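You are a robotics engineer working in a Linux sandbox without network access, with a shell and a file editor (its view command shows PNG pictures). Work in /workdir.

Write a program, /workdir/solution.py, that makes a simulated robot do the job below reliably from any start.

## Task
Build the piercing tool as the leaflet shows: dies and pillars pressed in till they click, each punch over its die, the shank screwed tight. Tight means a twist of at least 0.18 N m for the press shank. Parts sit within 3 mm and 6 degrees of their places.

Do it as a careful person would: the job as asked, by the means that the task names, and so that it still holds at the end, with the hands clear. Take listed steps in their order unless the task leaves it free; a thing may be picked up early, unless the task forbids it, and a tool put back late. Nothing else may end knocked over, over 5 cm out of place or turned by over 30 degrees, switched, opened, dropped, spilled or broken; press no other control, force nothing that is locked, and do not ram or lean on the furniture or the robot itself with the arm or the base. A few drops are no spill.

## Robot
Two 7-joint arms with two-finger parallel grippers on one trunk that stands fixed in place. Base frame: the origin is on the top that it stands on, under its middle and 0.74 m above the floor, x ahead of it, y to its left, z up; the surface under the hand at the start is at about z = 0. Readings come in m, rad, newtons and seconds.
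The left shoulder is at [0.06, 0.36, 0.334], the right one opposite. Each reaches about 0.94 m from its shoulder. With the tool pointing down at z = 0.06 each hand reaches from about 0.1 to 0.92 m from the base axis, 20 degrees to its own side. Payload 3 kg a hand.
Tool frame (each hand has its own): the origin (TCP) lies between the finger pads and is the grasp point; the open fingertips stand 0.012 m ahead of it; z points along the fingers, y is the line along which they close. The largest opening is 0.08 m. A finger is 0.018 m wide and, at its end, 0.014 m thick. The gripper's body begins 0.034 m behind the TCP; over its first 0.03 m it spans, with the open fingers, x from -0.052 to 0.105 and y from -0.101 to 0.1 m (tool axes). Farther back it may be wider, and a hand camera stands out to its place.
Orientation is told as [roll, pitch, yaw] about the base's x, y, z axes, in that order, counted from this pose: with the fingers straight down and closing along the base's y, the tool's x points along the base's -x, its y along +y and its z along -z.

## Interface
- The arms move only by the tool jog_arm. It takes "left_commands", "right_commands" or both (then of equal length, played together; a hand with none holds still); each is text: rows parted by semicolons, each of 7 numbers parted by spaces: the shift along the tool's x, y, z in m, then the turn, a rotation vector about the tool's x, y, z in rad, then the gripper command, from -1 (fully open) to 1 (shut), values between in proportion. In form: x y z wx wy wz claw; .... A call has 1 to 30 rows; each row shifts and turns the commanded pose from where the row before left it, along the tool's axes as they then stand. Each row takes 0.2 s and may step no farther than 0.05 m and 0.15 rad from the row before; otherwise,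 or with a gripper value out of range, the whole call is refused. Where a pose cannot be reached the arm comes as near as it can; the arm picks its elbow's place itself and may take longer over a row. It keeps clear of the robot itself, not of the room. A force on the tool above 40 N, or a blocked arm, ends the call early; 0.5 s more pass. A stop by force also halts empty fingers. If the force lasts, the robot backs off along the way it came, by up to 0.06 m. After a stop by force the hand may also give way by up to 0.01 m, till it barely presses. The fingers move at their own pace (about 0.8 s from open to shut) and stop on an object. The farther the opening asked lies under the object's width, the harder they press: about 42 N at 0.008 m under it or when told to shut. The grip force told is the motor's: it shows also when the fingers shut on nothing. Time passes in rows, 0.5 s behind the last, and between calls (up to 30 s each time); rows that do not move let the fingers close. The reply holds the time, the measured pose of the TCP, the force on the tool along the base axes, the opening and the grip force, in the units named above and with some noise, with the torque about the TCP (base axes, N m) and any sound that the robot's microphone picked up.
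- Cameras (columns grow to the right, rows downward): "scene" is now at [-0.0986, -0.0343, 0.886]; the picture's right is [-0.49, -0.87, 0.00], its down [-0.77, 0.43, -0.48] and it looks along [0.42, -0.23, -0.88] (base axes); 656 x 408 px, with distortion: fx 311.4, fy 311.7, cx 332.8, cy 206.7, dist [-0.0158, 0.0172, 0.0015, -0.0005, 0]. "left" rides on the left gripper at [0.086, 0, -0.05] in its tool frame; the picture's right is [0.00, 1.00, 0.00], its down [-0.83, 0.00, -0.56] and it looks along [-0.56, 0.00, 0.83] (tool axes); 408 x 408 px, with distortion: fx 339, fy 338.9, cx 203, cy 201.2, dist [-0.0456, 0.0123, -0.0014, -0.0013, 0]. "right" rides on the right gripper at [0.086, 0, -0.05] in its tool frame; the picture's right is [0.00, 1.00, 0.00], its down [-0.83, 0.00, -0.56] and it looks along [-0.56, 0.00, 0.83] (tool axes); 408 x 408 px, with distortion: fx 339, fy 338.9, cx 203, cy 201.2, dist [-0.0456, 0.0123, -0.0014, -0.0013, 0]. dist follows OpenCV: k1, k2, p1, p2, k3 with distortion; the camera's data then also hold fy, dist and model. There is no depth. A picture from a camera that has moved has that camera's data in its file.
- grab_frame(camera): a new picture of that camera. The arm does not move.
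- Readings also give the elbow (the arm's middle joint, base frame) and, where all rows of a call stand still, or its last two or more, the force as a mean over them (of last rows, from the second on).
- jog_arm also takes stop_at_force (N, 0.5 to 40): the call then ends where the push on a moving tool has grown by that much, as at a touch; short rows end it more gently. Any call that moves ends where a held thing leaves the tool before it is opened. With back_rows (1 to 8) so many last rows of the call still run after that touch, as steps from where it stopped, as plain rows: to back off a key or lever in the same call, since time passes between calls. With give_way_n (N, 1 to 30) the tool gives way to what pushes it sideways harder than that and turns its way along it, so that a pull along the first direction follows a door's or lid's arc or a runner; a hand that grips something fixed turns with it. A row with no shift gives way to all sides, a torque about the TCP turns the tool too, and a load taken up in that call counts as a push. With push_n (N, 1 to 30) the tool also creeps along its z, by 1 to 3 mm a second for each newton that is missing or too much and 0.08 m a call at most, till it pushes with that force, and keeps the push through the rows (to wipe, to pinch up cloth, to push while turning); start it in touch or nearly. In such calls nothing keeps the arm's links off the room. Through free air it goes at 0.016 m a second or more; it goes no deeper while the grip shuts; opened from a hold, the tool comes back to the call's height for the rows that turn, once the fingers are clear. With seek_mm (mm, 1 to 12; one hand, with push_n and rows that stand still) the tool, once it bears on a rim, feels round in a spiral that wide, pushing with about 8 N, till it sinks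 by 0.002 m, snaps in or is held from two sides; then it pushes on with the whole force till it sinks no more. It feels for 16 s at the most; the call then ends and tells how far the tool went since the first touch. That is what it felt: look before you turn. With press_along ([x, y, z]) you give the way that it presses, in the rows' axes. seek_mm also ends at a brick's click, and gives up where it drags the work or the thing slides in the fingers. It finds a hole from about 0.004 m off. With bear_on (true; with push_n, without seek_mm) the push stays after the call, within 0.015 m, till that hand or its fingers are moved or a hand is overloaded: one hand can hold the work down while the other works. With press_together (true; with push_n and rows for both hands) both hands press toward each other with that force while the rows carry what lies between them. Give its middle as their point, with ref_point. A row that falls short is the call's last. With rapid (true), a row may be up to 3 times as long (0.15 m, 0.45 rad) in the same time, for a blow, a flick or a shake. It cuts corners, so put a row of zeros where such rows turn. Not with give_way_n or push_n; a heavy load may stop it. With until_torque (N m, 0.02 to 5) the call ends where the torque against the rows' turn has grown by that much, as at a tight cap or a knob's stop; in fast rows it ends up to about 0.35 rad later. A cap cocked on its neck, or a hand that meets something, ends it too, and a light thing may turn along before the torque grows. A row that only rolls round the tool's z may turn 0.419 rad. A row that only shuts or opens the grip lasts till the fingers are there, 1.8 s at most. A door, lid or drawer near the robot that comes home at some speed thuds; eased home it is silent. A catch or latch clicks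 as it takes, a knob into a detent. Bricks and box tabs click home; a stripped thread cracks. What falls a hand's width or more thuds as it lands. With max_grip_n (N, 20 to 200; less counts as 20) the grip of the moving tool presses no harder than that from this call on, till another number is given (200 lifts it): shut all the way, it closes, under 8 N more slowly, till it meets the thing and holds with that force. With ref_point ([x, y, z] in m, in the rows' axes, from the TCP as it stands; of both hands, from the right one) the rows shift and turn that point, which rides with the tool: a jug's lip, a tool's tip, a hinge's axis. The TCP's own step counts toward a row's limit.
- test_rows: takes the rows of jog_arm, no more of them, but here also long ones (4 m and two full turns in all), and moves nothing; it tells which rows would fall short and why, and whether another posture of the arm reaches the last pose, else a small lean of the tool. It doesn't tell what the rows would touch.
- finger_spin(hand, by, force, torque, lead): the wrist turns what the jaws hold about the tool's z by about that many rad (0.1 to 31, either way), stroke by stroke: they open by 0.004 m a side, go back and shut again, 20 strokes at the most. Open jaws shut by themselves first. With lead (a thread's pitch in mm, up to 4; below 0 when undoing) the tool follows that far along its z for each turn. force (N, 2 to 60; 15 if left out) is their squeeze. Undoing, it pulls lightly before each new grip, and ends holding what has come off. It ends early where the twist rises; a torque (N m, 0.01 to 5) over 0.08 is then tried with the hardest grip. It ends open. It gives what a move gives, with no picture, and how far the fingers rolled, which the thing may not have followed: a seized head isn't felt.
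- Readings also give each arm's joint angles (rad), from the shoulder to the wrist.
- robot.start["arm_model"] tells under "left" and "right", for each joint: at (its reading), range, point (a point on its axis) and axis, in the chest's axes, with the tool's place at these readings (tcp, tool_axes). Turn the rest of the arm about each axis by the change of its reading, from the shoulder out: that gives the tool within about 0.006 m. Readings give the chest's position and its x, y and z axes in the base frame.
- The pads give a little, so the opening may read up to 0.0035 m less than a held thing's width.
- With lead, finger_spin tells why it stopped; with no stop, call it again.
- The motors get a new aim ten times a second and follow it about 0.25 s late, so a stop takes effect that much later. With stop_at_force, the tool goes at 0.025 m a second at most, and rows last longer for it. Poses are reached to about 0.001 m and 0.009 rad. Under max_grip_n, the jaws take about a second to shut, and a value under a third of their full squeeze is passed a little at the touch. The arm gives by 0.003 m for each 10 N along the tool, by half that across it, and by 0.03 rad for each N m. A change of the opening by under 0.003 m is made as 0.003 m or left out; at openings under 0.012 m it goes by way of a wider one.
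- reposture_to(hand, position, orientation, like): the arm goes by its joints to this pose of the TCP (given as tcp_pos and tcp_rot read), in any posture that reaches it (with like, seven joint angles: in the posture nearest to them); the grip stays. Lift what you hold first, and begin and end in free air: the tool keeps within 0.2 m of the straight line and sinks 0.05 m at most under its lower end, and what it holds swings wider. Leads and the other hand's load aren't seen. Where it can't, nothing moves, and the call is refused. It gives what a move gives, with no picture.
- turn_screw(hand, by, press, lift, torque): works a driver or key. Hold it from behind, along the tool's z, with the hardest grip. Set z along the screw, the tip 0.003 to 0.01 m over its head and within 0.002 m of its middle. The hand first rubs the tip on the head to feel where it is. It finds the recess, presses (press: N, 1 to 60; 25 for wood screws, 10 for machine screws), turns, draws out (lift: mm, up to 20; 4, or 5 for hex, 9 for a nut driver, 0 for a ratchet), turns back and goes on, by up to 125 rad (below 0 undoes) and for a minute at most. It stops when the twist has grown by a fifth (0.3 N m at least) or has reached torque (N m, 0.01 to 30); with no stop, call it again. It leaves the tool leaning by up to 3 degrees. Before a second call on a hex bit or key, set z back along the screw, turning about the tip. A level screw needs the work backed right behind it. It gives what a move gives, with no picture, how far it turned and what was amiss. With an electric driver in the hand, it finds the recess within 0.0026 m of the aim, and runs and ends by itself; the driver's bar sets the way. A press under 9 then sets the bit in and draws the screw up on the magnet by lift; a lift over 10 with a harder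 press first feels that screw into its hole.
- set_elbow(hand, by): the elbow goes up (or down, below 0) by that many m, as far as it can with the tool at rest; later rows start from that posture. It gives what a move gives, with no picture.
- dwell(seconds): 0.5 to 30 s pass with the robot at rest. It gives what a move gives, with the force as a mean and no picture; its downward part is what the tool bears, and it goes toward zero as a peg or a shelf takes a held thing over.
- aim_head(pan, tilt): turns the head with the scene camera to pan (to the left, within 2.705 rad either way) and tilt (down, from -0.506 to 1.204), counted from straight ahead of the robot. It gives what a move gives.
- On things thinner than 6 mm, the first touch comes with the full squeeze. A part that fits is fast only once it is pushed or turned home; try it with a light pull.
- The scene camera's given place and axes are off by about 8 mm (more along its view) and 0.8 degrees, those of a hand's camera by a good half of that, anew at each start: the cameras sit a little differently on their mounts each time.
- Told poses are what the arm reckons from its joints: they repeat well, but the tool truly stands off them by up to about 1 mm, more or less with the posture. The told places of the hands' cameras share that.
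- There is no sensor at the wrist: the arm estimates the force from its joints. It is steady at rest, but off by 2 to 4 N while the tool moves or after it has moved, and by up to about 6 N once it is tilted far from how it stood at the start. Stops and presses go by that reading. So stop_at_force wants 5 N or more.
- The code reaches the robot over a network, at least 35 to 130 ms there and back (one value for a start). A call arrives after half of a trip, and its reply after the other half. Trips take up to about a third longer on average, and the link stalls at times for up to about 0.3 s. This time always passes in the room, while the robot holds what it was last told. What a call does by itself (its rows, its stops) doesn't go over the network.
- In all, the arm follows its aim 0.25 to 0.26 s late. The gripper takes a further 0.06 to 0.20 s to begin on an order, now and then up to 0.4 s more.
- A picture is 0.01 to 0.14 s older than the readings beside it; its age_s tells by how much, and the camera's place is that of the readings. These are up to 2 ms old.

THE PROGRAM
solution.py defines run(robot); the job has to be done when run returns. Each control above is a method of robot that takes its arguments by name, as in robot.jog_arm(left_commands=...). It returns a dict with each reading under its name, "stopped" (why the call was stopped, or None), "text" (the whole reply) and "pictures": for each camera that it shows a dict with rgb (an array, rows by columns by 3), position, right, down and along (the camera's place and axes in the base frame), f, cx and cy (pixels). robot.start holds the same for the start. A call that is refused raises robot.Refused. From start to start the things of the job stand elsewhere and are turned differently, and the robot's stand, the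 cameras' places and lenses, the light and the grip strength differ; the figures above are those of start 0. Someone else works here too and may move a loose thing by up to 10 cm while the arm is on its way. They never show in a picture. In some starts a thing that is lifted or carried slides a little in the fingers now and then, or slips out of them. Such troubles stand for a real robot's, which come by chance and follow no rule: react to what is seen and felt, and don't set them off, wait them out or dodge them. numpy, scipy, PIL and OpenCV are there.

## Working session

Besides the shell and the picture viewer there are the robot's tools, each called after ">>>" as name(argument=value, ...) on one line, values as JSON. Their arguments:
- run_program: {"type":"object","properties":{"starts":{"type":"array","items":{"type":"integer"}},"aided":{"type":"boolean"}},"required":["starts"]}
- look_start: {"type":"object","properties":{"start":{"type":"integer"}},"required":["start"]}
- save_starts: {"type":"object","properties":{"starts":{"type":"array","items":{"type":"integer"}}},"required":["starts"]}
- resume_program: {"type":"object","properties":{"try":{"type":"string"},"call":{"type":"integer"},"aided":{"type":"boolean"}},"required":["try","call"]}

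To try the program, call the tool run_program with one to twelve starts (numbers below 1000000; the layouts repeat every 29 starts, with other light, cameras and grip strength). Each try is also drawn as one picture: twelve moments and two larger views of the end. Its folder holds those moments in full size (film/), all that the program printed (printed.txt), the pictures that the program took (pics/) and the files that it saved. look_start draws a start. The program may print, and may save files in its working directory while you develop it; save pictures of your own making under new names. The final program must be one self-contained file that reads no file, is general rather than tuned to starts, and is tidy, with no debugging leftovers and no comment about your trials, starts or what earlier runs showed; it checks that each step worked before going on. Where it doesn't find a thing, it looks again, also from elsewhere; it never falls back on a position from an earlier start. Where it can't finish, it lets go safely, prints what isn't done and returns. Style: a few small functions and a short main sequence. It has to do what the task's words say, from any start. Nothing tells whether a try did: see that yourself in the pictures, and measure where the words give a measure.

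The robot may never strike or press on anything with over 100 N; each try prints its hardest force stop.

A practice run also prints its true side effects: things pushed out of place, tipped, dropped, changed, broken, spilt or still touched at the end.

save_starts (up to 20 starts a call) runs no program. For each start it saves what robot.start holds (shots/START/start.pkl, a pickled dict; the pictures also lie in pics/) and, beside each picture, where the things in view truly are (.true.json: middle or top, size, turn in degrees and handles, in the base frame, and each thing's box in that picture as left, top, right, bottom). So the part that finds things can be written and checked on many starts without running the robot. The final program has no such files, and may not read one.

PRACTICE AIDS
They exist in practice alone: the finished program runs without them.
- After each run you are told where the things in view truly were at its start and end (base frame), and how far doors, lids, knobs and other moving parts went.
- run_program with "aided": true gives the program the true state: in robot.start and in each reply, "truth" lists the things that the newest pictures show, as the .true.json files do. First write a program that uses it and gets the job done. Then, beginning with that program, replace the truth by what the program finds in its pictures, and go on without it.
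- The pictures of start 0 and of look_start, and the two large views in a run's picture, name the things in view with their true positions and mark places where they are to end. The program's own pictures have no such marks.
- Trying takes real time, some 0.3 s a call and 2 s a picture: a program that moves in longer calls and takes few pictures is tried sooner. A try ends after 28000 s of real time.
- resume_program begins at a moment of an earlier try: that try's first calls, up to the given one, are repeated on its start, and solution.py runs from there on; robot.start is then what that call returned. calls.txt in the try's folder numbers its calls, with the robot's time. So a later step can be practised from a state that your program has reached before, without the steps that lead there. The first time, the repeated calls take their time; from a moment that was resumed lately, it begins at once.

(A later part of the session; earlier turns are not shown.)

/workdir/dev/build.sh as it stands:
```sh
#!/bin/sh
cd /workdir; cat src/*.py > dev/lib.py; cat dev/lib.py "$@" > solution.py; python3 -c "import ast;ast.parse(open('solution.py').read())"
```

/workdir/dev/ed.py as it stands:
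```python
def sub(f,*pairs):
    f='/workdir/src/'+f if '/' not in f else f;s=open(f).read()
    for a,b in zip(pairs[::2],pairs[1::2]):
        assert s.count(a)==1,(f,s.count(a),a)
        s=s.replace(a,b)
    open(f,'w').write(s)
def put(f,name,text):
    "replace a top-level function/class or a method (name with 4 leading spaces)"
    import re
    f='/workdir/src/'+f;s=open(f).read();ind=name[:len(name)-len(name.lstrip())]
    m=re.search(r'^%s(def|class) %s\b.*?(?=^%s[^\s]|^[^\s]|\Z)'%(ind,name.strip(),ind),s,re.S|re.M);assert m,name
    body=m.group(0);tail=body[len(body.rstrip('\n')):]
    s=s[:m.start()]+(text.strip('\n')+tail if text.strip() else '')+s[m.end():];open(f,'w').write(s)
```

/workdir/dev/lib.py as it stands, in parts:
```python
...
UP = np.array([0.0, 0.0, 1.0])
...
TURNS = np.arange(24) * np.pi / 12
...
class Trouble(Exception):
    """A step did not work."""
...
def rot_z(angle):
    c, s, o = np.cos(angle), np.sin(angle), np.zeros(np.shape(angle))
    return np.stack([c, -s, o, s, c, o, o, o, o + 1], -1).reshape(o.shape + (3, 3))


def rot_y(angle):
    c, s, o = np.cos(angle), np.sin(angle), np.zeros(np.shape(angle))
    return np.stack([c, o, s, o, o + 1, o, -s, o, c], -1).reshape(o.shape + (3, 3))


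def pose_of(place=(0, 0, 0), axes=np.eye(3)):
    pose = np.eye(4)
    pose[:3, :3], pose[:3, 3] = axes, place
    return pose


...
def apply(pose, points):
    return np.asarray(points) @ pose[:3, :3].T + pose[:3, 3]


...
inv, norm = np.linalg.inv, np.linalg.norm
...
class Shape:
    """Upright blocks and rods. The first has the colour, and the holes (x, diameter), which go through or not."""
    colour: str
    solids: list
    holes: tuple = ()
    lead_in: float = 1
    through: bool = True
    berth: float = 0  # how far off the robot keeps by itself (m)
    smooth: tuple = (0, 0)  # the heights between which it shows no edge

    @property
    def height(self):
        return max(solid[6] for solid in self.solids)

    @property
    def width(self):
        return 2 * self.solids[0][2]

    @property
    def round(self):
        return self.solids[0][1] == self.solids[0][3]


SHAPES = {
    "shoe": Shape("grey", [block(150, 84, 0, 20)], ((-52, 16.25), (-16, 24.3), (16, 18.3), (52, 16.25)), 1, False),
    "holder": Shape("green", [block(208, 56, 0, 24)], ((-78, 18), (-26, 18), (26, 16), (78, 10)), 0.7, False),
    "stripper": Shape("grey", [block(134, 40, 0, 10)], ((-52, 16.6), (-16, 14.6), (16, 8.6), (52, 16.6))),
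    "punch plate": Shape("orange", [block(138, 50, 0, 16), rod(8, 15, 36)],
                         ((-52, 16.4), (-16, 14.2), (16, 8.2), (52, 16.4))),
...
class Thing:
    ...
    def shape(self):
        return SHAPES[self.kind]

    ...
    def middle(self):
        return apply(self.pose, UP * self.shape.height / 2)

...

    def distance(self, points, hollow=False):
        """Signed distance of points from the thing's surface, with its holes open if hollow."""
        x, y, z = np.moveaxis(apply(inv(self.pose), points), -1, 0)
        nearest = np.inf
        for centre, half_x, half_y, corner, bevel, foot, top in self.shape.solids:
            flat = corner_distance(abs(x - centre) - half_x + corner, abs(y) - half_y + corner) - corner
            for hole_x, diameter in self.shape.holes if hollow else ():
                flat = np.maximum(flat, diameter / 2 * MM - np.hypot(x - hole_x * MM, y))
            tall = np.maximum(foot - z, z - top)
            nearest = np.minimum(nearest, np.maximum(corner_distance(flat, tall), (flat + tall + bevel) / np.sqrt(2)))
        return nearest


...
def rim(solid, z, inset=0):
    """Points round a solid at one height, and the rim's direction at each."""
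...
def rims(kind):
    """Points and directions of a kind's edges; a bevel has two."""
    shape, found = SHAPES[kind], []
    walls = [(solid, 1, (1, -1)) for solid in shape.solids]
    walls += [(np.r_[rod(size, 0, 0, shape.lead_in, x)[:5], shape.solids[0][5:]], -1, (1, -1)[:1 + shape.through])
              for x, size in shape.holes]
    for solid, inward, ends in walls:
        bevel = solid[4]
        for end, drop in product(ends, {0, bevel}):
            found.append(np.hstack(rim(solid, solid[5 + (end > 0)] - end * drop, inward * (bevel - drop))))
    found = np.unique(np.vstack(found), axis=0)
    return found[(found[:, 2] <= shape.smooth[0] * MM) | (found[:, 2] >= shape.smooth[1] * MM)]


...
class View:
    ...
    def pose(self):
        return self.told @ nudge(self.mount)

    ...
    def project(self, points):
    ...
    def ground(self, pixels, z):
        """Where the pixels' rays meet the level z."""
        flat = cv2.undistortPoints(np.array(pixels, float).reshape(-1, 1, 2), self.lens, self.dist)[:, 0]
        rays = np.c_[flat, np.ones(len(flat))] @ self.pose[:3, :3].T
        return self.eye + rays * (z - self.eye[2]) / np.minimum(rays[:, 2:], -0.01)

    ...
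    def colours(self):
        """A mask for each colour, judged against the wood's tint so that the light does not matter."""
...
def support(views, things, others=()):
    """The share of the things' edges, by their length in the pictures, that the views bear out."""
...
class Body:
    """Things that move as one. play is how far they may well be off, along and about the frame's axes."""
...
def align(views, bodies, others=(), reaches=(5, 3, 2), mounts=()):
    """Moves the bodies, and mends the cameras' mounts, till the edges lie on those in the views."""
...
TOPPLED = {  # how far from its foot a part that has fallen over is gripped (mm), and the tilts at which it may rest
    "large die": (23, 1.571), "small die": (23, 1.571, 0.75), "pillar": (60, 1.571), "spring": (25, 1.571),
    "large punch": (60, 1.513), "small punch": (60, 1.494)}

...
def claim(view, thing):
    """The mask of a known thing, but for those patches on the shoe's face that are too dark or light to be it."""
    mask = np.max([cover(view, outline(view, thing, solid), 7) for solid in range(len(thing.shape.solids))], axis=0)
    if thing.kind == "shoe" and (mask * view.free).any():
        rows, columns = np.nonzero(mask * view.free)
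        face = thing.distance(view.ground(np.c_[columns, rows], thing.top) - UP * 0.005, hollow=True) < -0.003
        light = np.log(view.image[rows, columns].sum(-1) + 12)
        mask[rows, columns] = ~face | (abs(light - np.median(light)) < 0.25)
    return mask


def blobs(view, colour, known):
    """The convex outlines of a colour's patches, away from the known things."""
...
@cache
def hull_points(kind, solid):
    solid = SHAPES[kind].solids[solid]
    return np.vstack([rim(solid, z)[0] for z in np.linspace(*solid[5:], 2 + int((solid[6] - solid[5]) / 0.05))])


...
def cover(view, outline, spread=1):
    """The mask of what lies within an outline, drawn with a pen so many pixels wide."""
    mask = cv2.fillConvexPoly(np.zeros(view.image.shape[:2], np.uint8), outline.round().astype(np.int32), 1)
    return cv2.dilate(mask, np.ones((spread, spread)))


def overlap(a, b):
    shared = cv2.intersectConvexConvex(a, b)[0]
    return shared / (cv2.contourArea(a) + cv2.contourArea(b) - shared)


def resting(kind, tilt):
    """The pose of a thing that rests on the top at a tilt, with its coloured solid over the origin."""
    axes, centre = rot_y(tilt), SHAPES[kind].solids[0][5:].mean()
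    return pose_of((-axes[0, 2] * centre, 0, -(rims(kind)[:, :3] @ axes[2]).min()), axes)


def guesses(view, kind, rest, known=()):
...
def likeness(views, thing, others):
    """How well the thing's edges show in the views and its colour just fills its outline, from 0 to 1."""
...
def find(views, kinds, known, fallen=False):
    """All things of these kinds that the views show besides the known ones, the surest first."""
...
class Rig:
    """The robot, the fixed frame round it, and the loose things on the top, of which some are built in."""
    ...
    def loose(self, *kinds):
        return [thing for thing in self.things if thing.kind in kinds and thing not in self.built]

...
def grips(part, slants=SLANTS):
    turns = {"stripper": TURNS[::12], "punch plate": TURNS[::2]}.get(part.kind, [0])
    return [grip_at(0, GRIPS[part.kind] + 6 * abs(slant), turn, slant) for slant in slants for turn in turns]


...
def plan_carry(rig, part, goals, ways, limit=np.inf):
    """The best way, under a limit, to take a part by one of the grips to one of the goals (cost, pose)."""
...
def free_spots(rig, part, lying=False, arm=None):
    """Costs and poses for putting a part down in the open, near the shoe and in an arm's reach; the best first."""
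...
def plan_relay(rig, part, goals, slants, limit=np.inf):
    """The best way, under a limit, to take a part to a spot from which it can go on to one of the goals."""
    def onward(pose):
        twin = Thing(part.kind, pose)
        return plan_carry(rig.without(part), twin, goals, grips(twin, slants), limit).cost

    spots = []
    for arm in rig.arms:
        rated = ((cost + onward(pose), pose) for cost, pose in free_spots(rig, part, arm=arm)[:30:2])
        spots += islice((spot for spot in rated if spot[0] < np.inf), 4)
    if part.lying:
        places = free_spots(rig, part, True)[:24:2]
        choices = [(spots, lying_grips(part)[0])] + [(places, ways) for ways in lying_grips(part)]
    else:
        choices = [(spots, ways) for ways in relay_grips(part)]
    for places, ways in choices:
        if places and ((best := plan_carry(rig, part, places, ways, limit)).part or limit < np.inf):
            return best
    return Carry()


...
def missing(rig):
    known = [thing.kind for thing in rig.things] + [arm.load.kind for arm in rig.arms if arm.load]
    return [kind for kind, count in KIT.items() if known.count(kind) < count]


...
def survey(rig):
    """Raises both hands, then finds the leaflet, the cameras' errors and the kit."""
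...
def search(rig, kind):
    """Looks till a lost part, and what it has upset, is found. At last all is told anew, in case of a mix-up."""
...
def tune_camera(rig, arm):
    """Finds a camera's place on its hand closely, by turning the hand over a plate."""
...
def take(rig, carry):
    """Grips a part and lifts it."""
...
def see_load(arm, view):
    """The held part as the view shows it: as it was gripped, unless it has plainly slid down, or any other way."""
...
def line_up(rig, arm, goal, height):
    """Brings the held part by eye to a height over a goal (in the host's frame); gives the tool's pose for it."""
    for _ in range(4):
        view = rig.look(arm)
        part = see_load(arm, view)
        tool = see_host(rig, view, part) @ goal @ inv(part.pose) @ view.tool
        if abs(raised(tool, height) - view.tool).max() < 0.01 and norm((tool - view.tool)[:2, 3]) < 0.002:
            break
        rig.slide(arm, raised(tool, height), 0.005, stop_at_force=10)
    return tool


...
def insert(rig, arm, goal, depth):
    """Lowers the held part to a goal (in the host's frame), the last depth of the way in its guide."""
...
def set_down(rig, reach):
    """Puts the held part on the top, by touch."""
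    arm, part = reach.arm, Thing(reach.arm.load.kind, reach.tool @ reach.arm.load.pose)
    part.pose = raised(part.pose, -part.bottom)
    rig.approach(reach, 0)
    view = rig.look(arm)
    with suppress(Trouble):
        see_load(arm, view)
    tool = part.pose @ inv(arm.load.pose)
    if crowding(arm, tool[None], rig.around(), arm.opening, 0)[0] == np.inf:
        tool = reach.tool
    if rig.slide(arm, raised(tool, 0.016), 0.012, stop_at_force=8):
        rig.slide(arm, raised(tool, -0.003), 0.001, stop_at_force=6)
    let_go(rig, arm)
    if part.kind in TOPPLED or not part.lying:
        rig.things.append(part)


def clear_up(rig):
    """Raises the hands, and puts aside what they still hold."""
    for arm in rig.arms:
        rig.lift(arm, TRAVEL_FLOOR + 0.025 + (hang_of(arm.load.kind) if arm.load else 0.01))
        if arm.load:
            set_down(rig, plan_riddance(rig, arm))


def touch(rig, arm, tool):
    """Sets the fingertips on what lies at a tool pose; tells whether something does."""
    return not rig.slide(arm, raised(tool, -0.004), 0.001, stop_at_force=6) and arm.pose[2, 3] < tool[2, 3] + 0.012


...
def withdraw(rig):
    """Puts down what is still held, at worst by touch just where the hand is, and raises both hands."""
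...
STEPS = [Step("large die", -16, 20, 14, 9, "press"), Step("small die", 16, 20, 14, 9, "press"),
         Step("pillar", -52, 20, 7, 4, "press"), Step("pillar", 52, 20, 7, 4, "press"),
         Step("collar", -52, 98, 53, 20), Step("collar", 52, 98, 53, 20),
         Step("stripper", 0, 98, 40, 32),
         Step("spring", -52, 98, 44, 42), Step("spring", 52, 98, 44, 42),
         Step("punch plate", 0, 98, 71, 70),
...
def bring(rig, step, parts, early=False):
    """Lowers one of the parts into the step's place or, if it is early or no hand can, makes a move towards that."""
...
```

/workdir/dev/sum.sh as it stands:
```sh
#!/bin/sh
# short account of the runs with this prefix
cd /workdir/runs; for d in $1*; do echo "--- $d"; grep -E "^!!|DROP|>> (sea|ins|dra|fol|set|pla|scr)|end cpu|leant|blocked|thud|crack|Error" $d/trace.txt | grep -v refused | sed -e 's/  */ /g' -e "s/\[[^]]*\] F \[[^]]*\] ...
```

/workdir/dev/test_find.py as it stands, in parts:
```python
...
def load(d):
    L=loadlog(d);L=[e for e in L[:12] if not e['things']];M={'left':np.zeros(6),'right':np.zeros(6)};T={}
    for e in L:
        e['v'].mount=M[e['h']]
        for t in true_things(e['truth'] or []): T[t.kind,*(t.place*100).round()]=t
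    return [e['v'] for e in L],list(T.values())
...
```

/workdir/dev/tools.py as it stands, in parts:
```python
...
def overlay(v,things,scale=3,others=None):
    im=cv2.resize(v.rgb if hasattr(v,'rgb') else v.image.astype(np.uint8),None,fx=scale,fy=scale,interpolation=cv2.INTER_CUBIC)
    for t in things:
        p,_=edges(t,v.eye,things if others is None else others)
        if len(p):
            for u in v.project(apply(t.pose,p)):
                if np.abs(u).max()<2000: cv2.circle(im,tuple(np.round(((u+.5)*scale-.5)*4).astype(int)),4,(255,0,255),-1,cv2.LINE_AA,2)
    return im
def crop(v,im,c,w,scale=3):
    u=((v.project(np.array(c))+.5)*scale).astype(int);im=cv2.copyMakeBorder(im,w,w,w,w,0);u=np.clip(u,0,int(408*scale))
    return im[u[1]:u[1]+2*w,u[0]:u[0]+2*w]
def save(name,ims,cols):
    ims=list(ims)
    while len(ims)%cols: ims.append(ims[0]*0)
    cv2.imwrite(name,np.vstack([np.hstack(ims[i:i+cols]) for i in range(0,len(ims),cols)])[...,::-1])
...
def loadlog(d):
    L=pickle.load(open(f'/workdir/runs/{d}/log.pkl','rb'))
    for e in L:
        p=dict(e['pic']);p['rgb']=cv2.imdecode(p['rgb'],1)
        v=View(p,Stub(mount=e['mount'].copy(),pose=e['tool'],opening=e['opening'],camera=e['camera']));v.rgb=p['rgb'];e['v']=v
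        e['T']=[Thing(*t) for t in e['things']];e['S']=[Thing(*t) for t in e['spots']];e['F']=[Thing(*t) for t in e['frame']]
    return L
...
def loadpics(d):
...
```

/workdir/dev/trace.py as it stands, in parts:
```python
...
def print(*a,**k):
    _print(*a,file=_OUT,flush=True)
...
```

```bash
cd /workdir; sh dev/sum.sh 045; sed -n '/== shank/,$p' runs/045_start1006/trace.txt | grep -v " rep " | sed -e 's/  */ /g' -e 's/ F \[[^]]*\]//' | cut -c1-130 | head -60; grep cal runs/045_start1006/trace.txt | grep -v == | cut -c1-220
```

```text
--- 045_start1006
!! #313 the stripper slipped out; >> search #314;!! #388 the spring slipped out; >> search #388; >> inspect #391; >> inspect #407;!! #427 the spring slipped out; >> search #428; >> inspect #432; >> set_down #456; >> set_down #582;!! #582 the small punch slipped out; >> search #582; >> inspect #586; >> set_down #608;end cpu277;
== shank 0 call 650 cpu271
 take left shank [ 127. -202. 0.] slant 0.00 cost 3.8+0.1
 #651 jog l t1364 [ 323.5 -348. 191.2] w38.6 sl0.49 
 spot v108 shank 0.54 [0.3 1.2 0. 0. 0. 0. ]
 #658 jog l t1374 [ 127.5 -201.7 61.8] w38.6 sl0.89 
 spot v109 shank 0.55 [ 0.1 -0. 0. -0. 0. 0. ]
 #661 jog l t1378 [ 127.1 -201.2 21.5] w38.6 sl0.91 
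 #662 jog l t1379 [ 127. -201.1 21.5] w24.4 sl0.91 
 #663 jog l t1381 [ 126.9 -200.7 45.2] w24.4 foot [ 127.2 -200.3 23.7] sl0.89 
 #664 jog l t1383 [ 126.7 -200.7 146.5] w24.4 foot [ 127. -200.3 125. ] sl0.87 
 spot v110 shank 0.18 [ 0.1 0. -0.1 0.3 1.1 -0. ]
 spot v110 shank 0.31 [ -0.2 0.1 -4.5 0.1 -10.6 0. ]
 spot v110 shank 0.64 [ -6.9 0.1 -0.6 -0.8 -26.7 0. ]
 spot v110 shank 0.63 [ -7. 0.1 -0.5 -0.9 -23.9 0. ]
 spot v110 punch plate 0.64 [-0.2 -0.2 0.4 0. 0. 1.9]
 #677 jog l t1410 [ 305.1 -311.2 145.6] w24.4 foot [ 298.7 -310.3 124.5] sl0.96 
 spot v111 shank 0.64 [-0. 0. 0. 0.3 1.3 0. ]
 spot v111 shank 0.64 [-0.1 0. 0.1 0.6 5.4 0. ]
 spot v111 shank 0.63 [-0.3 -0. 0.3 0.3 12.3 0. ]
 spot v111 shank 0.63 [-0.2 0. 0.2 0.3 11.2 0. ]
 spot v111 punch plate 0.62 [ 0.2 0.1 0.5 0. 0. -0.8]
 #680 jog l t1414 [ 305.1 -311.4 131. ] w24.4 foot [ 298.7 -310.5 109.9] sl0.96 
 #681 jog l t1416 [ 304.8 -311.4 122.5] w24.4 foot [ 298.4 -310.4 101.4] sl0.96 
 #682 fin l t1423 [ 302.5 -316.2 122. ] w38.4 foot [ 301.5 -309.6 101. ] sl0.61 {'fingers rolled': 1.204, 'strokes': 2, 'q': [0.88
 #683 jog l t1427 [ 305.2 -311.5 122.4] w38.4 foot [ 298.8 -310.6 101.3] sl0.95 
 #684 fin l t1435 [ 301.6 -315.6 122.1] w38.6 foot [ 300.5 -308.8 101.1] sl0.68 {'fingers rolled': 1.204, 'strokes': 2, 'q': [0.78
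 #685 jog l t1439 [ 304.4 -311.8 122.3] w38.6 foot [ 298.1 -311.1 101.2] sl0.93 
 #686 fin l t1446 [ 299.9 -315.8 122.2] w38.4 foot [ 298.7 -309.2 101.2] sl0.72 {'fingers rolled': 1.204, 'strokes': 2, 'q': [0.73
 #687 jog l t1450 [ 305.3 -311.2 121.8] w38.4 foot [ 299.1 -310.4 100.7] sl0.91 
 #688 fin l t1457 [ 300.9 -316.7 121.5] w38.6 foot [ 299.9 -310.1 100.5] sl0.73 {'fingers rolled': 1.204, 'strokes': 2, 'q': [0.71
 #689 jog l t1461 [ 305.2 -311. 121.7] w38.6 foot [ 298.9 -310.1 100.6] sl0.90 
 #690 fin l t1469 [ 301.1 -316.2 121.4] w38.6 foot [ 300.1 -309.6 100.4] sl0.73 {'fingers rolled': 1.204, 'strokes': 2, 'q': [0.7,
 #691 jog l t1472 [ 305.6 -311.2 121.8] w38.6 foot [ 299.2 -310.2 100.7] sl0.89 
 #692 fin l t1480 [ 301.7 -315.9 121.4] w38.6 foot [ 300.5 -309.1 100.4] sl0.73 {'fingers rolled': 1.204, 'strokes': 2, 'q': [0.7,
 #693 jog l t1484 [ 305. -311.8 122.8] w38.6 foot [ 298.7 -311. 101.7] sl0.90 
 #694 fin l t1491 [ 301. -316.5 123. ] w38.6 foot [ 300. -309.8 102. ] sl0.74 {'fingers rolled': 1.204, 'strokes': 2, 'q': [0.7, 0
 #695 jog l t1495 [ 305.5 -311.5 121.3] w38.6 foot [ 299.1 -310.7 100.2] sl0.89 
 #696 fin l t1502 [ 301. -316.9 121. ] w38.6 foot [ 300. -310.2 100. ] sl0.74 {'fingers rolled': 1.204, 'strokes': 2, 'q': [0.7, 0
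 #697 jog l t1506 [ 305.3 -310.5 123. ] w38.6 foot [ 298.9 -309.8 101.9] sl0.90 
 #698 fin l t1514 [ 302.2 -316.6 122.6] w38.6 foot [ 301. -310. 101.6] sl0.73 {'fingers rolled': 1.204, 'strokes': 2, 'q': [0.69, 
 #699 jog l t1517 [ 304.7 -311.1 123.1] w38.6 foot [ 298.4 -310.3 102. ] sl0.89 
 #700 fin l t1525 [ 301.8 -316.2 122.7] w38.6 foot [ 300.9 -309.5 101.7] sl0.75 {'fingers rolled': 1.204, 'strokes': 2, 'q': [0.7,
 #701 jog l t1528 [ 304.8 -311.5 123.1] w38.6 foot [ 298.4 -310.7 102. ] sl0.89 
 #702 fin l t1536 [ 301.2 -316. 122.1] w38.6 foot [ 300.1 -309.4 101.1] sl0.74 {'fingers rolled': 1.204, 'strokes': 2, 'q': [0.69,
 #703 jog l t1540 [ 305.2 -310.7 122.7] w38.6 foot [ 298.8 -309.9 101.6] sl0.89 
 #704 fin l t1547 [ 301.8 -316. 122.6] w38.6 foot [ 300.8 -309.4 101.6] sl0.74 {'fingers rolled': 1.204, 'strokes': 2, 'q': [0.69,
 #705 jog l t1551 [ 305.1 -311.6 122.4] w38.6 foot [ 298.7 -310.7 101.3] sl0.89 
 #706 fin l t1559 [ 302.5 -316. 121.8] w38.9 foot [ 301.4 -309.3 100.8] sl0.74 {'fingers rolled': 1.204, 'strokes': 2, 'q': [0.69,
 #707 jog l t1563 [ 304.5 -311.6 122.8] w38.9 foot [ 298.1 -310.8 101.7] sl0.89 
 #708 fin l t1570 [ 301.8 -315.6 122.2] w38.9 foot [ 300.6 -309. 101.2] sl0.75 {'fingers rolled': 1.204, 'strokes': 2, 'q': [0.68,
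 #709 jog l t1574 [ 304.5 -311.7 122. ] w38.9 foot [ 298.2 -310.8 100.9] sl0.89 
 #710 fin l t1581 [ 302.2 -316.2 122.3] w38.9 foot [ 301.2 -309.4 101.3] sl0.74 {'fingers rolled': 1.204, 'strokes': 2, 'q': [0.69
 #711 jog l t1585 [ 305.1 -311.6 122.8] w38.9 foot [ 298.7 -310.8 101.7] sl0.89 
 #712 fin l t1594 [ 300.9 -316. 122.4] w38.9 foot [ 299.9 -309.3 101.4] sl0.74 {'fingers rolled': 1.204, 'strokes': 2, 'q': [0.69,
 #713 jog l t1598 [ 304.7 -311.2 122. ] w38.9 foot [ 298.3 -310.4 100.9] sl0.89 
 #714 fin l t1605 [ 301. -316. 121.8] w38.6 foot [ 299.9 -309.5 100.8] sl0.75 {'fingers rolled': 1.204, 'strokes': 2, 'q': [0.68, 
 #715 jog l t1608 [ 304.8 -310.9 122.3] w38.6 foot [ 298.4 -310. 101.2] sl0.89 
 #716 fin l t1616 [ 301.3 -316.2 121.9] w38.6 foot [ 300.2 -309.5 100.9] sl0.74 {'fingers rolled': 1.204, 'strokes': 2, 'q': [0.69
 #717 jog l t1620 [ 305.4 -311.6 121.8] w38.6 foot [ 299.2 -310.7 100.7] sl0.88 
 #718 fin l t1627 [ 302.2 -316.3 121.8] w38.6 foot [ 301.3 -309.7 100.8] sl0.75 {'fingers rolled': 1.204, 'strokes': 2, 'q': [0.68
  cal ['shoe', 'punch plate', 'holder'] dict_values([array([-0.1,  2.5,  5.1, -2.8, -9.1, -8.7]), array([ 2.2, -5. ,  7.6, -3.8, -8.2, -1.5])]) [0.   0.   0.   0.   0.   0.88 0.84 0.85 0.84 0.79 0.82 0.9 ]
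  cal ['shoe'] dict_values([array([-0.1,  1.4,  4.5, -4.5, -8.1, -6.9])]) [0.76 0.7  0.67 0.59 0.58 0.63]
  cal ['stripper'] dict_values([array([ 2.1, -6.1,  7.3, -4.1, -5.4, -3.9])]) [0.72 0.71 0.73 0.67 0.69 0.69]
```

```bash
cd /workdir/dev && python3 - <<'EOF'
from ed import *
put('10_shapes.py','    face','''
    def faces(self):
        """Which solids show the colour: the first, but bright steel mirrors the top where it faces that."""
        return {("pillar", False): (1,), ("shank", True): (0, 1, 2)}.get((self.kind, self.lying), (0,))
''')
sub('25_finding.py',
'''"large punch": (60, 1.513), "small punch": (60, 1.494)}''','''"large punch": (60, 1.513), "small punch": (60, 1.494), "shank": (21, 1.983)}''',
'''    mask = np.max([cover(view, outline(view, thing, solid), 7) for solid in range(len(thing.shape.solids))], axis=0)''',
'''    mask = np.max([cover(view, outline(view, thing, i), 7) for i in range(len(thing.shape.solids))], axis=0)''')
put('25_finding.py','hull_points','''
def hull_points(kind, *numbers):
    return np.vstack([rim(solid, z)[0] for solid in (SHAPES[kind].solids[i] for i in numbers)
                      for z in np.linspace(*solid[5:], 2 + int((solid[6] - solid[5]) / 0.05))])
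''')
put('25_finding.py','outline','''
def outline(view, thing, *numbers):
    """The convex outline of some of the thing's solids, or of its coloured ones, as far as it is before the camera."""
    points = apply(thing.pose, hull_points(thing.kind, *numbers or thing.faces))
    pixels = view.project(points[apply(inv(view.pose), points)[:, 2] > 0.01])
    return cv2.convexHull(pixels.astype(np.float32)) if len(pixels) else np.full((1, 1, 2), -99, np.float32)
''')
put('25_finding.py','resting','''
def resting(kind, tilt):
    """The pose of a thing that rests on the top at a tilt, with its coloured solids over the origin."""
    thing = Thing(kind, pose_of(axes=rot_y(tilt)))
    return pose_of(-np.r_[thing.patch[:2], thing.bottom]) @ thing.pose
''')
sub('25_finding.py',
'''    shape, found = SHAPES[kind], []
    height = apply(rest, UP * shape.solids[Thing(kind, rest).face][5:].mean())[2]
    for blob in blobs(view, shape.colour, known):
        centre, sides, angle = cv2.minAreaRect(view.ground(blob, height)[:, :2].astype(np.float32))
        turns = TURNS if Thing(kind, rest).lying else [0]
''','''    model, found = Thing(kind, rest), []
    for blob in blobs(view, model.shape.colour, known):
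        centre, sides, angle = cv2.minAreaRect(view.ground(blob, model.patch[2])[:, :2].astype(np.float32))
        turns = TURNS if model.lying else [0]
''')
sub('10_shapes.py','''    def distance(self, points, hollow=False):''','''    @property
    def patch(self):
        """The middle of what shows the colour."""
        return apply(self.pose, UP * np.mean([self.shape.solids[i][5:] for i in self.faces]))

    def distance(self, points, hollow=False):''')
sub('50_planning.py','''    if part.lying:
        places = free_spots''','''    if part.lying and part.kind == "shank":  # no hand turns it quite upright, but it drops back onto its flange
        leans = [pose_of(axes=rot_z(turn)) @ resting(part.kind, 0.7) for turn in TURNS[::3]]
        spots = [(cost, pose @ lean) for cost, pose in spots for lean in leans]
    if part.lying:
        places = free_spots''')
sub('70_handling.py','''    if part.kind in TOPPLED or not part.lying:
        rig.things.append(part)
''','''    if abs(abs(np.cos([0, *TOPPLED.get(part.kind, ())[1:]])) - abs(part.pose[2, 2])).min() < 0.1:
        rig.things.append(part)
''','''    """Puts the held part on the top, by touch."""''','''    """Puts the held part on the top, by touch. If it can't rest as it is held, it will have to be sought."""''',
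'''        part = see_load(arm, view)
        tool = see_host''','''        part = see_load(arm, view)
        if part.kind == "shank" and norm(arm.load.middle[:2]) > 0.003:
            raise Trouble("the shank has slid off the axis that the hand spins about")
        tool = see_host''')
EOF
cd ..; sh dev/build.sh dev/trace.py; grep -n "\.face\b" -r src dev/*.py | grep -v lib.py; python3 - <<'EOF'
import sys;sys.path.insert(0,'/workdir/dev')
from tools import *
L=loadlog('045_start1006');M={e['h']:e['mount'] for e in L};e=L[110];known=e['F']+e['T']
print([t.kind for t in known])
V=[v for v in loadpics('044_start1006') if int(v.name[:3])>560]
for v in V: v.mount=M[v.name[4:]]
c=np.array([.359,-.451,.018]);ims=[];t0=time.time()
for v in V:
    f=find([v],['shank'],known,True);inview=(abs(v.project(c)-204)<190).all()
    if f or inview: print(v.name,inview,[(round(likeness([v],t,known),2),(t.middle*1e3).round(),round(np.degrees(np.arctan2(*t.pose[1::-1,2]))),round(t.pose[2,2],2)) for t in f])
    if f and len(ims)<6: ims.append(crop(v,overlay(v,f),c,110))
print(time.time()-t0,len(V));save('/workdir/tmp/a.png',ims,6)
EOF
```

```text
['mast foot', 'mast', 'arm base', 'flange', 'arm base', 'flange', 'leaflet', 'far side', 'holder', 'shoe', 'large die', 'small die', 'pillar', 'pillar', 'collar', 'collar', 'stripper', 'spring', 'spring', 'punch plate', 'large punch', 'small punch']
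565_left True [(np.float64(0.47), array([  318., -1065.,    18.]), 0, np.float64(1.0)), (np.float64(0.35), array([  207., -1094.,    18.]), 0, np.float64(1.0))]
568_left True [(np.float64(0.66), array([  146., -1589.,    18.]), -97, np.float64(-0.4)), (np.float64(0.5), array([  286., -1067.,    18.]), -64, np.float64(-0.4)), (np.float64(0.44), array([  215., -1065.,    18.]), -67, np.float64(-0.4)), (np.float64(0.35), array([ 366., -472.,   18.]), -15, np.float64(-0.4))]
571_left True []
574_left True [(np.float64(0.53), array([ 361., -453.,   18.]), 98, np.float64(-0.4))]
577_left True [(np.float64(0.41), array([ 356., -455.,   18.]), 104, np.float64(-0.4))]
582_left False [(np.float64(0.52), array([ 360., -454.,   18.]), 95, np.float64(-0.4))]
585_left True []
608_right True []
622_right True [(np.float64(0.37), array([ 359., -450.,   18.]), 114, np.float64(-0.4))]
641_right True []
644_right True [(np.float64(0.49), array([ 359., -453.,   18.]), 99, np.float64(-0.4))]
647_right True []
650_right True [(np.float64(0.56), array([ 359., -454.,   18.]), 101, np.float64(-0.4))]
680_right True []
683_right True []
709_right True []
712_right True [(np.float64(0.55), array([  292., -1034.,    18.]), -64, np.float64(-0.4)), (np.float64(0.47), array([  224., -1037.,    18.]), -64, np.float64(-0.4)), (np.float64(0.34), array([ 367., -473.,   18.]), -16, np.float64(-0.4))]
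719_right True []
722_right True [(np.float64(0.5), array([ 359., -454.,   18.]), 101, np.float64(-0.4))]
728_right True []
759_right True []
762_right False [(np.float64(0.33), array([1015., -559.,   18.]), -10, np.float64(-0.4))]
769_right True [(np.float64(0.44), array([ 354., -454.,   18.]), 99, np.float64(-0.4))]
779_right True []
794_right True [(np.float64(0.52), array([ 359., -452.,   18.]), 99, np.float64(-0.4))]
797_right True []
800_right True [(np.float64(0.41), array([ 355., -455.,   18.]), 106, np.float64(-0.4))]
803_right True []
829_right True []
843_right True [(np.float64(0.55), array([ 359., -451.,   18.]), 99, np.float64(-0.4))]
130.06238079071045 80
```

```bash
cd /workdir; cat > tmp/t1.py <<'EOF'
import sys;sys.path.insert(0,'/workdir/dev')
from tools import *
L=loadlog('045_start1006');M={e['h']:e['mount'] for e in L};e=L[110];known=e['F']+e['T']
V=[v for v in loadpics('044_start1006') if int(v.name[:3])>560]
for v in V: v.mount=M[v.name[4:]]
c=np.array([.359,-.451,.018]);ims=[];ms=[]
V=[v for v in V if (abs(v.project(c)-204)<190).all() and v.pose[2,2]<-.95]
t=Thing('shank',pose_of(axes=rot_z(np.radians(100)))@resting('shank',1.983));t.pose[:2,3]+=(c-t.middle)[:2]
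align(V,[Body([t])],known,(6,3,2));print(t.middle,np.degrees(np.arctan2(*t.pose[1::-1,2])))
for v in V:
    B=blobs(v,'grey',known);f=[x for x in find([v],['shank'],known,True) if norm(x.middle-c)<.02]
    print(v.name,'sup %.2f like %.2f'%(support([v],[t],known),likeness([v],t,known)),'ov %.2f'%max([0]+[overlap(outline(v,t),b) for b in B]),len(f))
    if v.name[:3] in '585 608 647 680 683 709 574 719':
        ims.append(crop(v,overlay(v,[t]),c,80));ms.append(crop(v,cv2.resize(np.dstack([v.colours['grey']*255]*3).astype(np.uint8),None,fx=3,fy=3),c,80))
save('/workdir/tmp/a.png',ims+ms,len(ims))
EOF
python3 tmp/t1.py
```

```text
[ 0.3592 -0.4523  0.0179] 99.66521114119338
574_left sup 0.48 like 0.48 ov 0.82 1
577_left sup 0.51 like 0.51 ov 0.83 1
585_left sup 0.44 like 0.35 ov 0.62 0
608_right sup 0.42 like 0.25 ov 0.47 0
622_right sup 0.55 like 0.55 ov 0.85 1
644_right sup 0.47 like 0.46 ov 0.79 1
647_right sup 0.50 like 0.39 ov 0.62 0
650_right sup 0.47 like 0.46 ov 0.78 1
680_right sup 0.41 like 0.29 ov 0.56 0
683_right sup 0.51 like 0.39 ov 0.58 0
719_right sup 0.45 like 0.45 ov 0.81 0
722_right sup 0.42 like 0.39 ov 0.78 1
728_right sup 0.47 like 0.39 ov 0.66 0
759_right sup 0.46 like 0.28 ov 0.50 0
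769_right sup 0.51 like 0.51 ov 0.83 1
794_right sup 0.52 like 0.51 ov 0.79 1
797_right sup 0.49 like 0.39 ov 0.63 0
800_right sup 0.51 like 0.50 ov 0.62 1
803_right sup 0.00 like 0.00 ov 0.00 0
829_right sup 0.40 like 0.28 ov 0.55 0
843_right sup 0.46 like 0.46 ov 0.87 1
```

View /workdir/tmp/a.png

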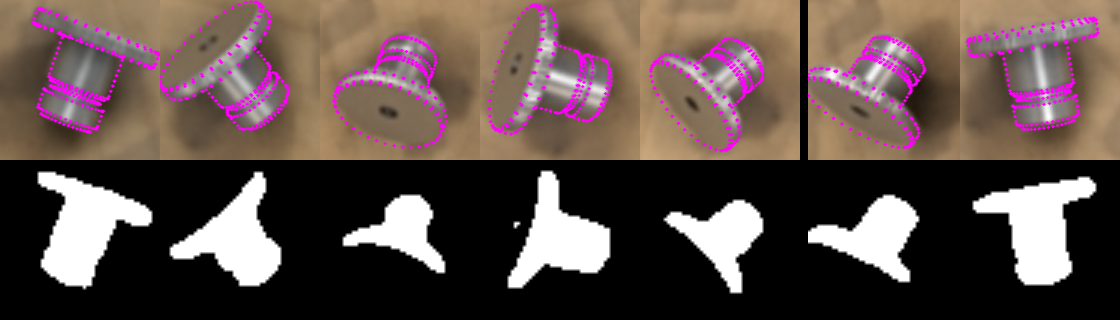

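```bash
cd /workdir; cat > dev/exp_shank.py <<'EOF'
def _run(robot):
    rig=Rig(robot);survey(rig);step=STEPS[-1]
    for k in range(3):
        rig.tried=[];part=rig.loose('shank')[0]
        spots=[(c,p@pose_of(axes=rot_z(t))@resting('shank',1.4)) for c,p in free_spots(rig,part)[k*3:40:5] for t in TURNS[k::6]]
        carry=plan_carry(rig,part,spots,grips(part,[-.5,-.6]))
        print('== LAY',k,carry.cost)
        if carry.part is None: break
        if not carry.take.arm.tuned: tune_camera(rig,carry.take.arm)
        with suppress(Trouble): take(rig,carry);set_down(rig,carry.put)
        for _ in range(8):
            with suppress(Trouble):
                clear_up(rig)
                if 'shank' in missing(rig): search(rig,'shank')
                if not rig.loose('shank')[0].lying: print('== UPRIGHT');break
                bring(rig,step,rig.loose('shank'),early=True)
    withdraw(rig)
EOF
sh dev/build.sh dev/trace.py dev/exp_shank.py
```

```text
(no output)
```

>>> run_program(starts=[1006,1009], aided=true)

```text
start 1006: the program crashed; ended at 1440 s after 634 calls; force stops 0; side effects: none; picture: runs/046_start1006/film.png
truly, at the start (base frame, m): die shoe middle [0.298, -0.31, 0.01], turned -159.0 degrees; stripper collar middle [0.566, -0.277, 0.006], turned 153.0 degrees; blue die spring middle [0.358, -0.139, 0.014], turned -153.0 degrees; stripper collar middle [0.546, -0.547, 0.006], turned 77.0 degrees; blue die spring middle [0.422, -0.347, 0.014], turned -64.0 degrees; large piercing punch middle [0.179, -0.292, 0.031], turned -54.0 degrees; small piercing punch middle [0.403, -0.399, 0.031], turned -164.0 degrees; black stripper plate middle [0.702, -0.332, 0.005], turned -44.0 degrees; orange punch plate middle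 [0.502, -0.395, 0.018], turned -138.0 degrees; guide pillar middle [0.124, -0.062, 0.052], turned -20.0 degrees; guide pillar middle [0.172, -0.08, 0.052], turned -20.0 degrees; large die button middle [0.434, -0.251, 0.01], turned -62.0 degrees; small die button middle [0.298, -0.016, 0.01], turned 56.0 degrees; press shank middle [0.127, -0.201, 0.018], turned 15.0 degrees; piercing tool leaflet middle [0.557, -0.027, 0.133], turned -42.0 degrees; reducer leaflet middle [0.605, 0.323, 0.133], turned 135.0 degrees
truly, at the end (base frame, m): die shoe middle [0.298, -0.31, 0.01], turned -159.0 degrees; stripper collar middle [0.566, -0.277, 0.006], turned 153.0 degrees; blue die spring middle [0.358, -0.139, 0.014], turned -153.0 degrees; stripper collar middle [0.546, -0.547, 0.006], turned 77.0 degrees; blue die spring middle [0.422, -0.347, 0.014], turned -64.0 degrees; large piercing punch middle [0.179, -0.292, 0.031], turned -54.0 degrees; small piercing punch middle [0.403, -0.399, 0.031], turned -164.0 degrees; black stripper plate middle [0.702, -0.332, 0.005], turned -44.0 degrees; orange punch plate middle [0.502, -0.395, 0.018], turned -138.0 degrees; guide pillar middle [0.124, -0.061, 0.052], turned -21.0 degrees; guide pillar middle [0.172, -0.079, 0.052], turned -21.0 degrees; large die button middle [0.434, -0.251, 0.01], turned -62.0 degrees; small die button middle [0.298, -0.016, 0.01], turned 56.0 degrees; press shank middle [0.25, -0.202, 0.018], turned 27.0 degrees; pillar and punch holder middle [0.197, -0.089, 0.012], turned -21.0 degrees; piercing tool leaflet middle [0.557, -0.027, 0.133], turned -42.0 degrees
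Traceback (most recent call last):
  File "solution.py", line 1847, in run
    try: _run(robot)
         ~~~~^^^^^^^
  File "solution.py", line 1853, in _run
    rig.tried=[];part=rig.loose('shank')[0]
                      ~~~~~~~~~~~~~~~~~~^^^
IndexError: list index out of range

start 1009: the program crashed; ended at 961 s after 463 calls; force stops 0; side effects: none; picture: runs/046_start1009/film.png
truly, at the start (base frame, m): die shoe middle [0.403, 0.186, 0.01], turned -31.0 degrees; stripper collar middle [0.309, -0.09, 0.006], turned -130.0 degrees; blue die spring middle [0.236, 0.19, 0.014], turned 179.0 degrees; stripper collar middle [0.201, 0.281, 0.006], turned -115.0 degrees; blue die spring middle [0.267, 0.326, 0.014], turned 84.0 degrees; large piercing punch middle [0.498, 0.478, 0.031], turned -100.0 degrees; small piercing punch middle [0.346, 0.48, 0.031], turned -121.0 degrees; black stripper plate middle [0.163, 0.104, 0.005], turned -123.0 degrees; orange punch plate middle [0.298, 0.042, 0.018], turned 29.0 degrees; guide pillar middle [0.558, 0.444, 0.052], turned -133.0 degrees; guide pillar middle [0.522, 0.406, 0.052], turned -133.0 degrees; large die button middle [0.295, 0.162, 0.01], turned -177.0 degrees; small die button middle [0.587, 0.217, 0.01], turned -61.0 degrees; press shank middle [0.667, 0.321, 0.018], turned 151.0 degrees; piercing tool leaflet middle [0.62, 0.038, 0.133], turned -135.0 degrees; pillar and punch holder middle [0.505, 0.387, 0.012], turned -133.0 degrees
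truly, at the end (base frame, m): die shoe middle [0.403, 0.186, 0.01], turned -31.0 degrees; stripper collar middle [0.309, -0.09, 0.006], turned -130.0 degrees; blue die spring middle [0.236, 0.19, 0.014], turned 179.0 degrees; stripper collar middle [0.201, 0.281, 0.006], turned -115.0 degrees; blue die spring middle [0.267, 0.326, 0.014], turned 84.0 degrees; large piercing punch middle [0.498, 0.478, 0.031], turned -100.0 degrees; black stripper plate middle [0.163, 0.104, 0.005], turned -123.0 degrees; orange punch plate middle [0.298, 0.042, 0.018], turned 29.0 degrees; guide pillar middle [0.558, 0.444, 0.052], turned -133.0 degrees; guide pillar middle [0.522, 0.406, 0.052], turned -133.0 degrees; large die button middle [0.295, 0.162, 0.01], turned -177.0 degrees; small die button middle [0.587, 0.217, 0.01], turned -61.0 degrees; press shank middle [0.271, 0.464, 0.018], turned 35.0 degrees; pillar and punch holder middle [0.505, 0.387, 0.012], turned -133.0 degrees
Traceback (most recent call last):
  File "solution.py", line 1847, in run
    try: _run(robot)
         ~~~~^^^^^^^
  File "solution.py", line 1853, in _run
    rig.tried=[];part=rig.loose('shank')[0]
                      ~~~~~~~~~~~~~~~~~~^^^
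IndexError: list index out of range
```

```bash
cd /workdir; for d in runs/046*; do echo "--- $d"; sed -n '/== LAY/,$p' $d/trace.txt | grep -E "^==|!!|>>|find|take|missing \[\]" | grep -v refused | sed -e 's/  */ /g' -e 's/\.0//g' -e "s/'shank', //g"| cut -c1-110 | uniq | head -40 | tr '\n' ';'; echo; done
```

```text
--- runs/046_start1006
== LAY 0 1120950321412801; take left shank [ 127.2 -201.7 0. ] slant -0.60 cost 7.1+3.9;!! #87 the fingers missed the shank; >> search #87; find [(0.67, [127, -201, 0], 0)]; missing [];== UPRIGHT;== LAY 1 8.689645628773992; take left shank [ 127.2 -201.5 0. ] slant -0.50 cost 3.8+4.8; >> set_down #110; >> search #120; find [('holder', 0.77, [197, -89, 0], 0)]; find [('small punch', 0.82, [403, -399, 0], 0), ('punch plate', 0.82, [501, -396, 0], 0), ('large die', 0.81,;!! #176 the shank is nowhere to be seen; >> search #176; find [(0.37, [233, -202, 25], 114)]; missing []; >> inspect #232; find [('holder', 0.76, [198, -90, 0], 0)]; find [('punch plate', 0.82, [502, -396, 0], 0), ('small punch', 0.82, [403, -399, 0], 0), ('large die', 0.81,;!! #242 the shank is nowhere to be seen; >> search #242; find [('holder', 0.76, [197, -89, 0], 0)]; find [('large die', 0.82, [434, -251, 0], 0), ('spring', 0.81, [422, -347, 0], 0), ('punch plate', 0.8, [501,;!! #300 the shank is nowhere to be seen; >> search #300; find [(0.37, [233, -203, 25], 114)]; missing []; >> inspect #356; find [('holder', 0.78, [197, -90, 0], 0)]; find [('small punch', 0.83, [403, -399, 0], 0), ('large die', 0.81, [434, -252, 0], 0), ('punch plate', 0.81,;!! #366 the shank is nowhere to be seen; >> search #366; find [('holder', 0.78, [197, -89, 0], 0)]; find [('small punch', 0.85, [403, -399, 0], 0), ('large die', 0.83, [434, -251, 0], 0), ('punch plate', 0.83,;!! #424 the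 shank is nowhere to be seen; >> search #424; find [('holder', 0.76, [197, -89, 0], 0)]; find [('large die', 0.81, [434, -251, 0], 0), ('spring', 0.81, [422, -347, 0], 0), ('spring', 0.81, [358, -14;!! #482 the shank is nowhere to be seen;
--- runs/046_start1009
== LAY 0 6.136111877786904; take left shank [666.9 320.5 0. ] slant -0.50 cost 1.5+4.6; >> set_down #86; >> search #95; find [(0.68, [238, 451, 25], 114)]; missing []; >> inspect #98; >> plan_clearing #123; >> drag #123; >> search #132; find [(0.67, [243, 460, 25], 114)]; missing []; >> inspect #136; find [(0.56, [242, 459, 25], 114)]; >> plan_clearing #161; >> drag #161; >> search #169; find [(0.68, [246, 464, 25], 114)]; missing []; >> inspect #173; find [(0.38, [242, 461, 25], 114)]; >> plan_clearing #198; >> drag #198; >> search #207; find [(0.64, [263, 477, 25], 114)]; missing []; >> inspect #211; find [(0.39, [263, 479, 25], 114)]; >> plan_clearing #232; take left small punch [346. 479.3 0. ] slant 00 cost 1.1+1.9;!! #240 the left arm does not get down to the small punch; >> plan_clearing #241; take left small punch [345.9 479.5 0. ] slant -0.25 cost 1.1+2.3; >> set_down #251; take left shank [263.7 477.7 25.1] slant -0.16 cost 6.6+7.7;!! #270 the fingers missed the shank; >> search #270; find [(0.63, [262, 479, 25], 114)]; missing []; >> inspect #276;
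```

```bash
cd /workdir; grep -B6 "fingers missed" runs/046_start100?/trace.txt -h | sed -e 's/  */ /g' | cut -c1-150; cat > tmp/t2.py <<'EOF'
import sys;sys.path.insert(0,'/workdir/dev')
from tools import *
L=loadlog('046_start1006');c=np.array([.250,-.202,.018]);ims=[];ms=[]
E=[e for e in L if e['call']>120 and e['call']<245 and (abs(e['v'].project(c)-204)<190).all()]
known=E[0]['F']+E[0]['T'];V=[e['v'] for e in E]
print([t for t in E[0]['truth'] if 'shank' in t['name']])
t=Thing('shank',pose_of(axes=rot_z(np.radians(0)))@resting('shank',1.983));t.pose[:2,3]+=(c-t.middle)[:2]
align(V,[Body([t])],known,(6,3,2));print(t.middle,np.degrees(np.arctan2(*t.pose[1::-1,2])))
for e,v in zip(E,V):
    B=blobs(v,'grey',known);f=[x for x in find([v],['shank'],known,True) if norm(x.middle-c)<.02]
    print(e['call'],'sup %.2f like %.2f'%(support([v],[t],known),likeness([v],t,known)),'ov %.2f'%max([0]+[overlap(outline(v,t),b) for b in B]),len(f))
    ims.append(crop(v,overlay(v,[t]),c,80));ms.append(crop(v,cv2.resize(np.dstack([v.colours['grey']*255]*3).astype(np.uint8),None,fx=3,fy=3),c,80))
k=list(range(5))+[-3,-2,-1]
save('/workdir/tmp/a.png',[ims[i] for i in k]+[ms[i] for i in k],8)
EOF
python3 tmp/t2.py
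```

```text
 #80 rep l t169 [ 126.6 -201.6 146. ] F [ 2. -1.6 0.7] w38.6 sl0.37 
 spot v18 shank 0.57 [ 0.5 0.8 0. 0. 0. -0. ]
 #83 jog l t172 [ 127. -201.1 61.7] F [ 1.1 -2.1 -0.9] w38.6 sl0.21 
 spot v19 shank 0.51 [-0.5 0.5 0. 0. 0. 0. ]
 #86 jog l t176 [ 127.1 -200.3 29. ] F [ 0.9 -3. -0.9] w38.6 sl0.20 {'stopped': 'stopped in row 8 (left hand): force'}
 #87 jog l t179 [ 127.2 -199.3 146.3] F [-0.7 -1.3 0.3] w38.6 sl0.39 
!! #87 the fingers missed the shank
--
 #569 rep l t1332 [ 250.8 -201.2 145.8] F [ 0.4 -1.4 -0.1] w38.6 sl1.11 
 spot v148 shank 0.60 [ 0.9 -0.4 0. 0. 0. 0.4]
 #572 jog l t1336 [ 252.2 -202.2 73.7] F [-0.9 -0.6 -2. ] w38.6 sl1.08 
 spot v149 shank 0.53 [ 0.3 -0.1 0. 0. 0. -0.5]
 #575 jog l t1340 [ 252.3 -202.5 46.8] F [ 0.6 -1.5 0.4] w38.6 sl1.02 {'stopped': 'stopped in row 7 (left hand): force'}
 #576 jog l t1342 [ 252.3 -202. 145.9] F [ 0.9 -0.9 -1. ] w38.6 sl1.11 
!! #576 the fingers missed the shank
--
 #263 rep l t674 [272.8 461.7 145.9] F [2.5 1. 0.6] w38.5 sl0.04 
 spot v45 shank 0.64 [-0.1 -0.2 0. 0. 0. -9.6]
 #266 jog l t677 [272.5 461.5 73.6] F [1.3 0. 1.1] w38.5 sl0.25 
 spot v46 shank 0.57 [0.1 0.1 0. 0. 0. 2.3]
 #269 jog l t681 [272.7 460.5 48.9] F [ 1.6 -2.9 5.4] w36.4 sl0.32 {'stopped': 'stopped in row 7 (left hand): force'}
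 #270 jog l t684 [272.9 461.3 145.2] F [ 0.8 0.6 -1.9] w39.5 sl0.02 
!! #270 the fingers missed the shank
--
 #303 rep l t755 [271.1 462. 146.2] F [0.6 0.1 0.6] w39.5 sl0.04 
 spot v51 shank 0.65 [-0. -0.1 0. 0. -0. -5.2]
 #306 jog l t758 [271.8 461.6 73.6] F [-0.4 0.3 0.5] w39.5 sl0.24 
 spot v52 shank 0.54 [ 0.2 -0.2 0. 0. 0. 1.5]
 #309 jog l t762 [272.5 460.6 48.7] F [ 1.8 -2.2 8.8] w36.4 sl0.31 {'stopped': 'stopped in row 7 (left hand): force'}
 #310 jog l t764 [271.8 462.1 145.1] F [ 1.5 0.1 -1.4] w39.5 sl0.02 
!! #310 the fingers missed the shank
--
 #395 rep l t951 [271.1 462.4 145.6] F [1.2 0. 0.9] w39.5 sl0.04 
 spot v72 shank 0.66 [ 0.1 0.1 0. 0. 0. -10.1]
 #398 jog l t955 [271.3 461.8 73.3] F [ 1.4 -0.5 1.2] w39.5 sl0.25 
 spot v73 shank 0.53 [ 0.5 -0.4 -0. 0. 0. 4.4]
 #401 jog l t959 [272.4 460.9 48.9] F [ 1.3 -3.3 8.4] w36.4 sl0.32 {'stopped': 'stopped in row 7 (left hand): force'}
 #402 jog l t961 [271.9 462.2 145.4] F [ 1.3 0.4 -1.9] w39.5 sl0.02 
!! #402 the fingers missed the shank
[{'name': 'press shank', 'centre': [0.25, -0.202, 0.018], 'size': [0.05, 0.05, 0.036], 'yaw': 26.0, 'tilt': 114, 'foot_top_z': [-0.016, 0.052]}]
[ 0.2496 -0.2024  0.0179] -0.6026644936814963
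124 sup 0.49 like 0.33 ov 0.56 0
127 sup 0.49 like 0.29 ov 0.51 0
130 sup 0.50 like 0.36 ov 0.59 0
133 sup 0.55 like 0.53 ov 0.73 0
153 sup 0.54 like 0.43 ov 0.62 0
170 sup 0.54 like 0.40 ov 0.60 0
173 sup 0.51 like 0.27 ov 0.47 0
176 sup 0.59 like 0.48 ov 0.63 0
179 sup 0.47 like 0.33 ov 0.58 0
182 sup 0.52 like 0.35 ov 0.56 0
185 sup 0.45 like 0.24 ov 0.47 0
188 sup 0.50 like 0.47 ov 0.75 1
210 sup 0.43 like 0.11 ov 0.00 0
213 sup 0.55 like 0.48 ov 0.63 1
226 sup 0.54 like 0.43 ov 0.65 0
229 sup 0.49 like 0.27 ov 0.49 0
232 sup 0.60 like 0.52 ov 0.65 0
235 sup 0.39 like 0.28 ov 0.63 0
239 sup 0.53 like 0.53 ov 0.83 1
242 sup 0.37 like 0.33 ov 0.78 0
```

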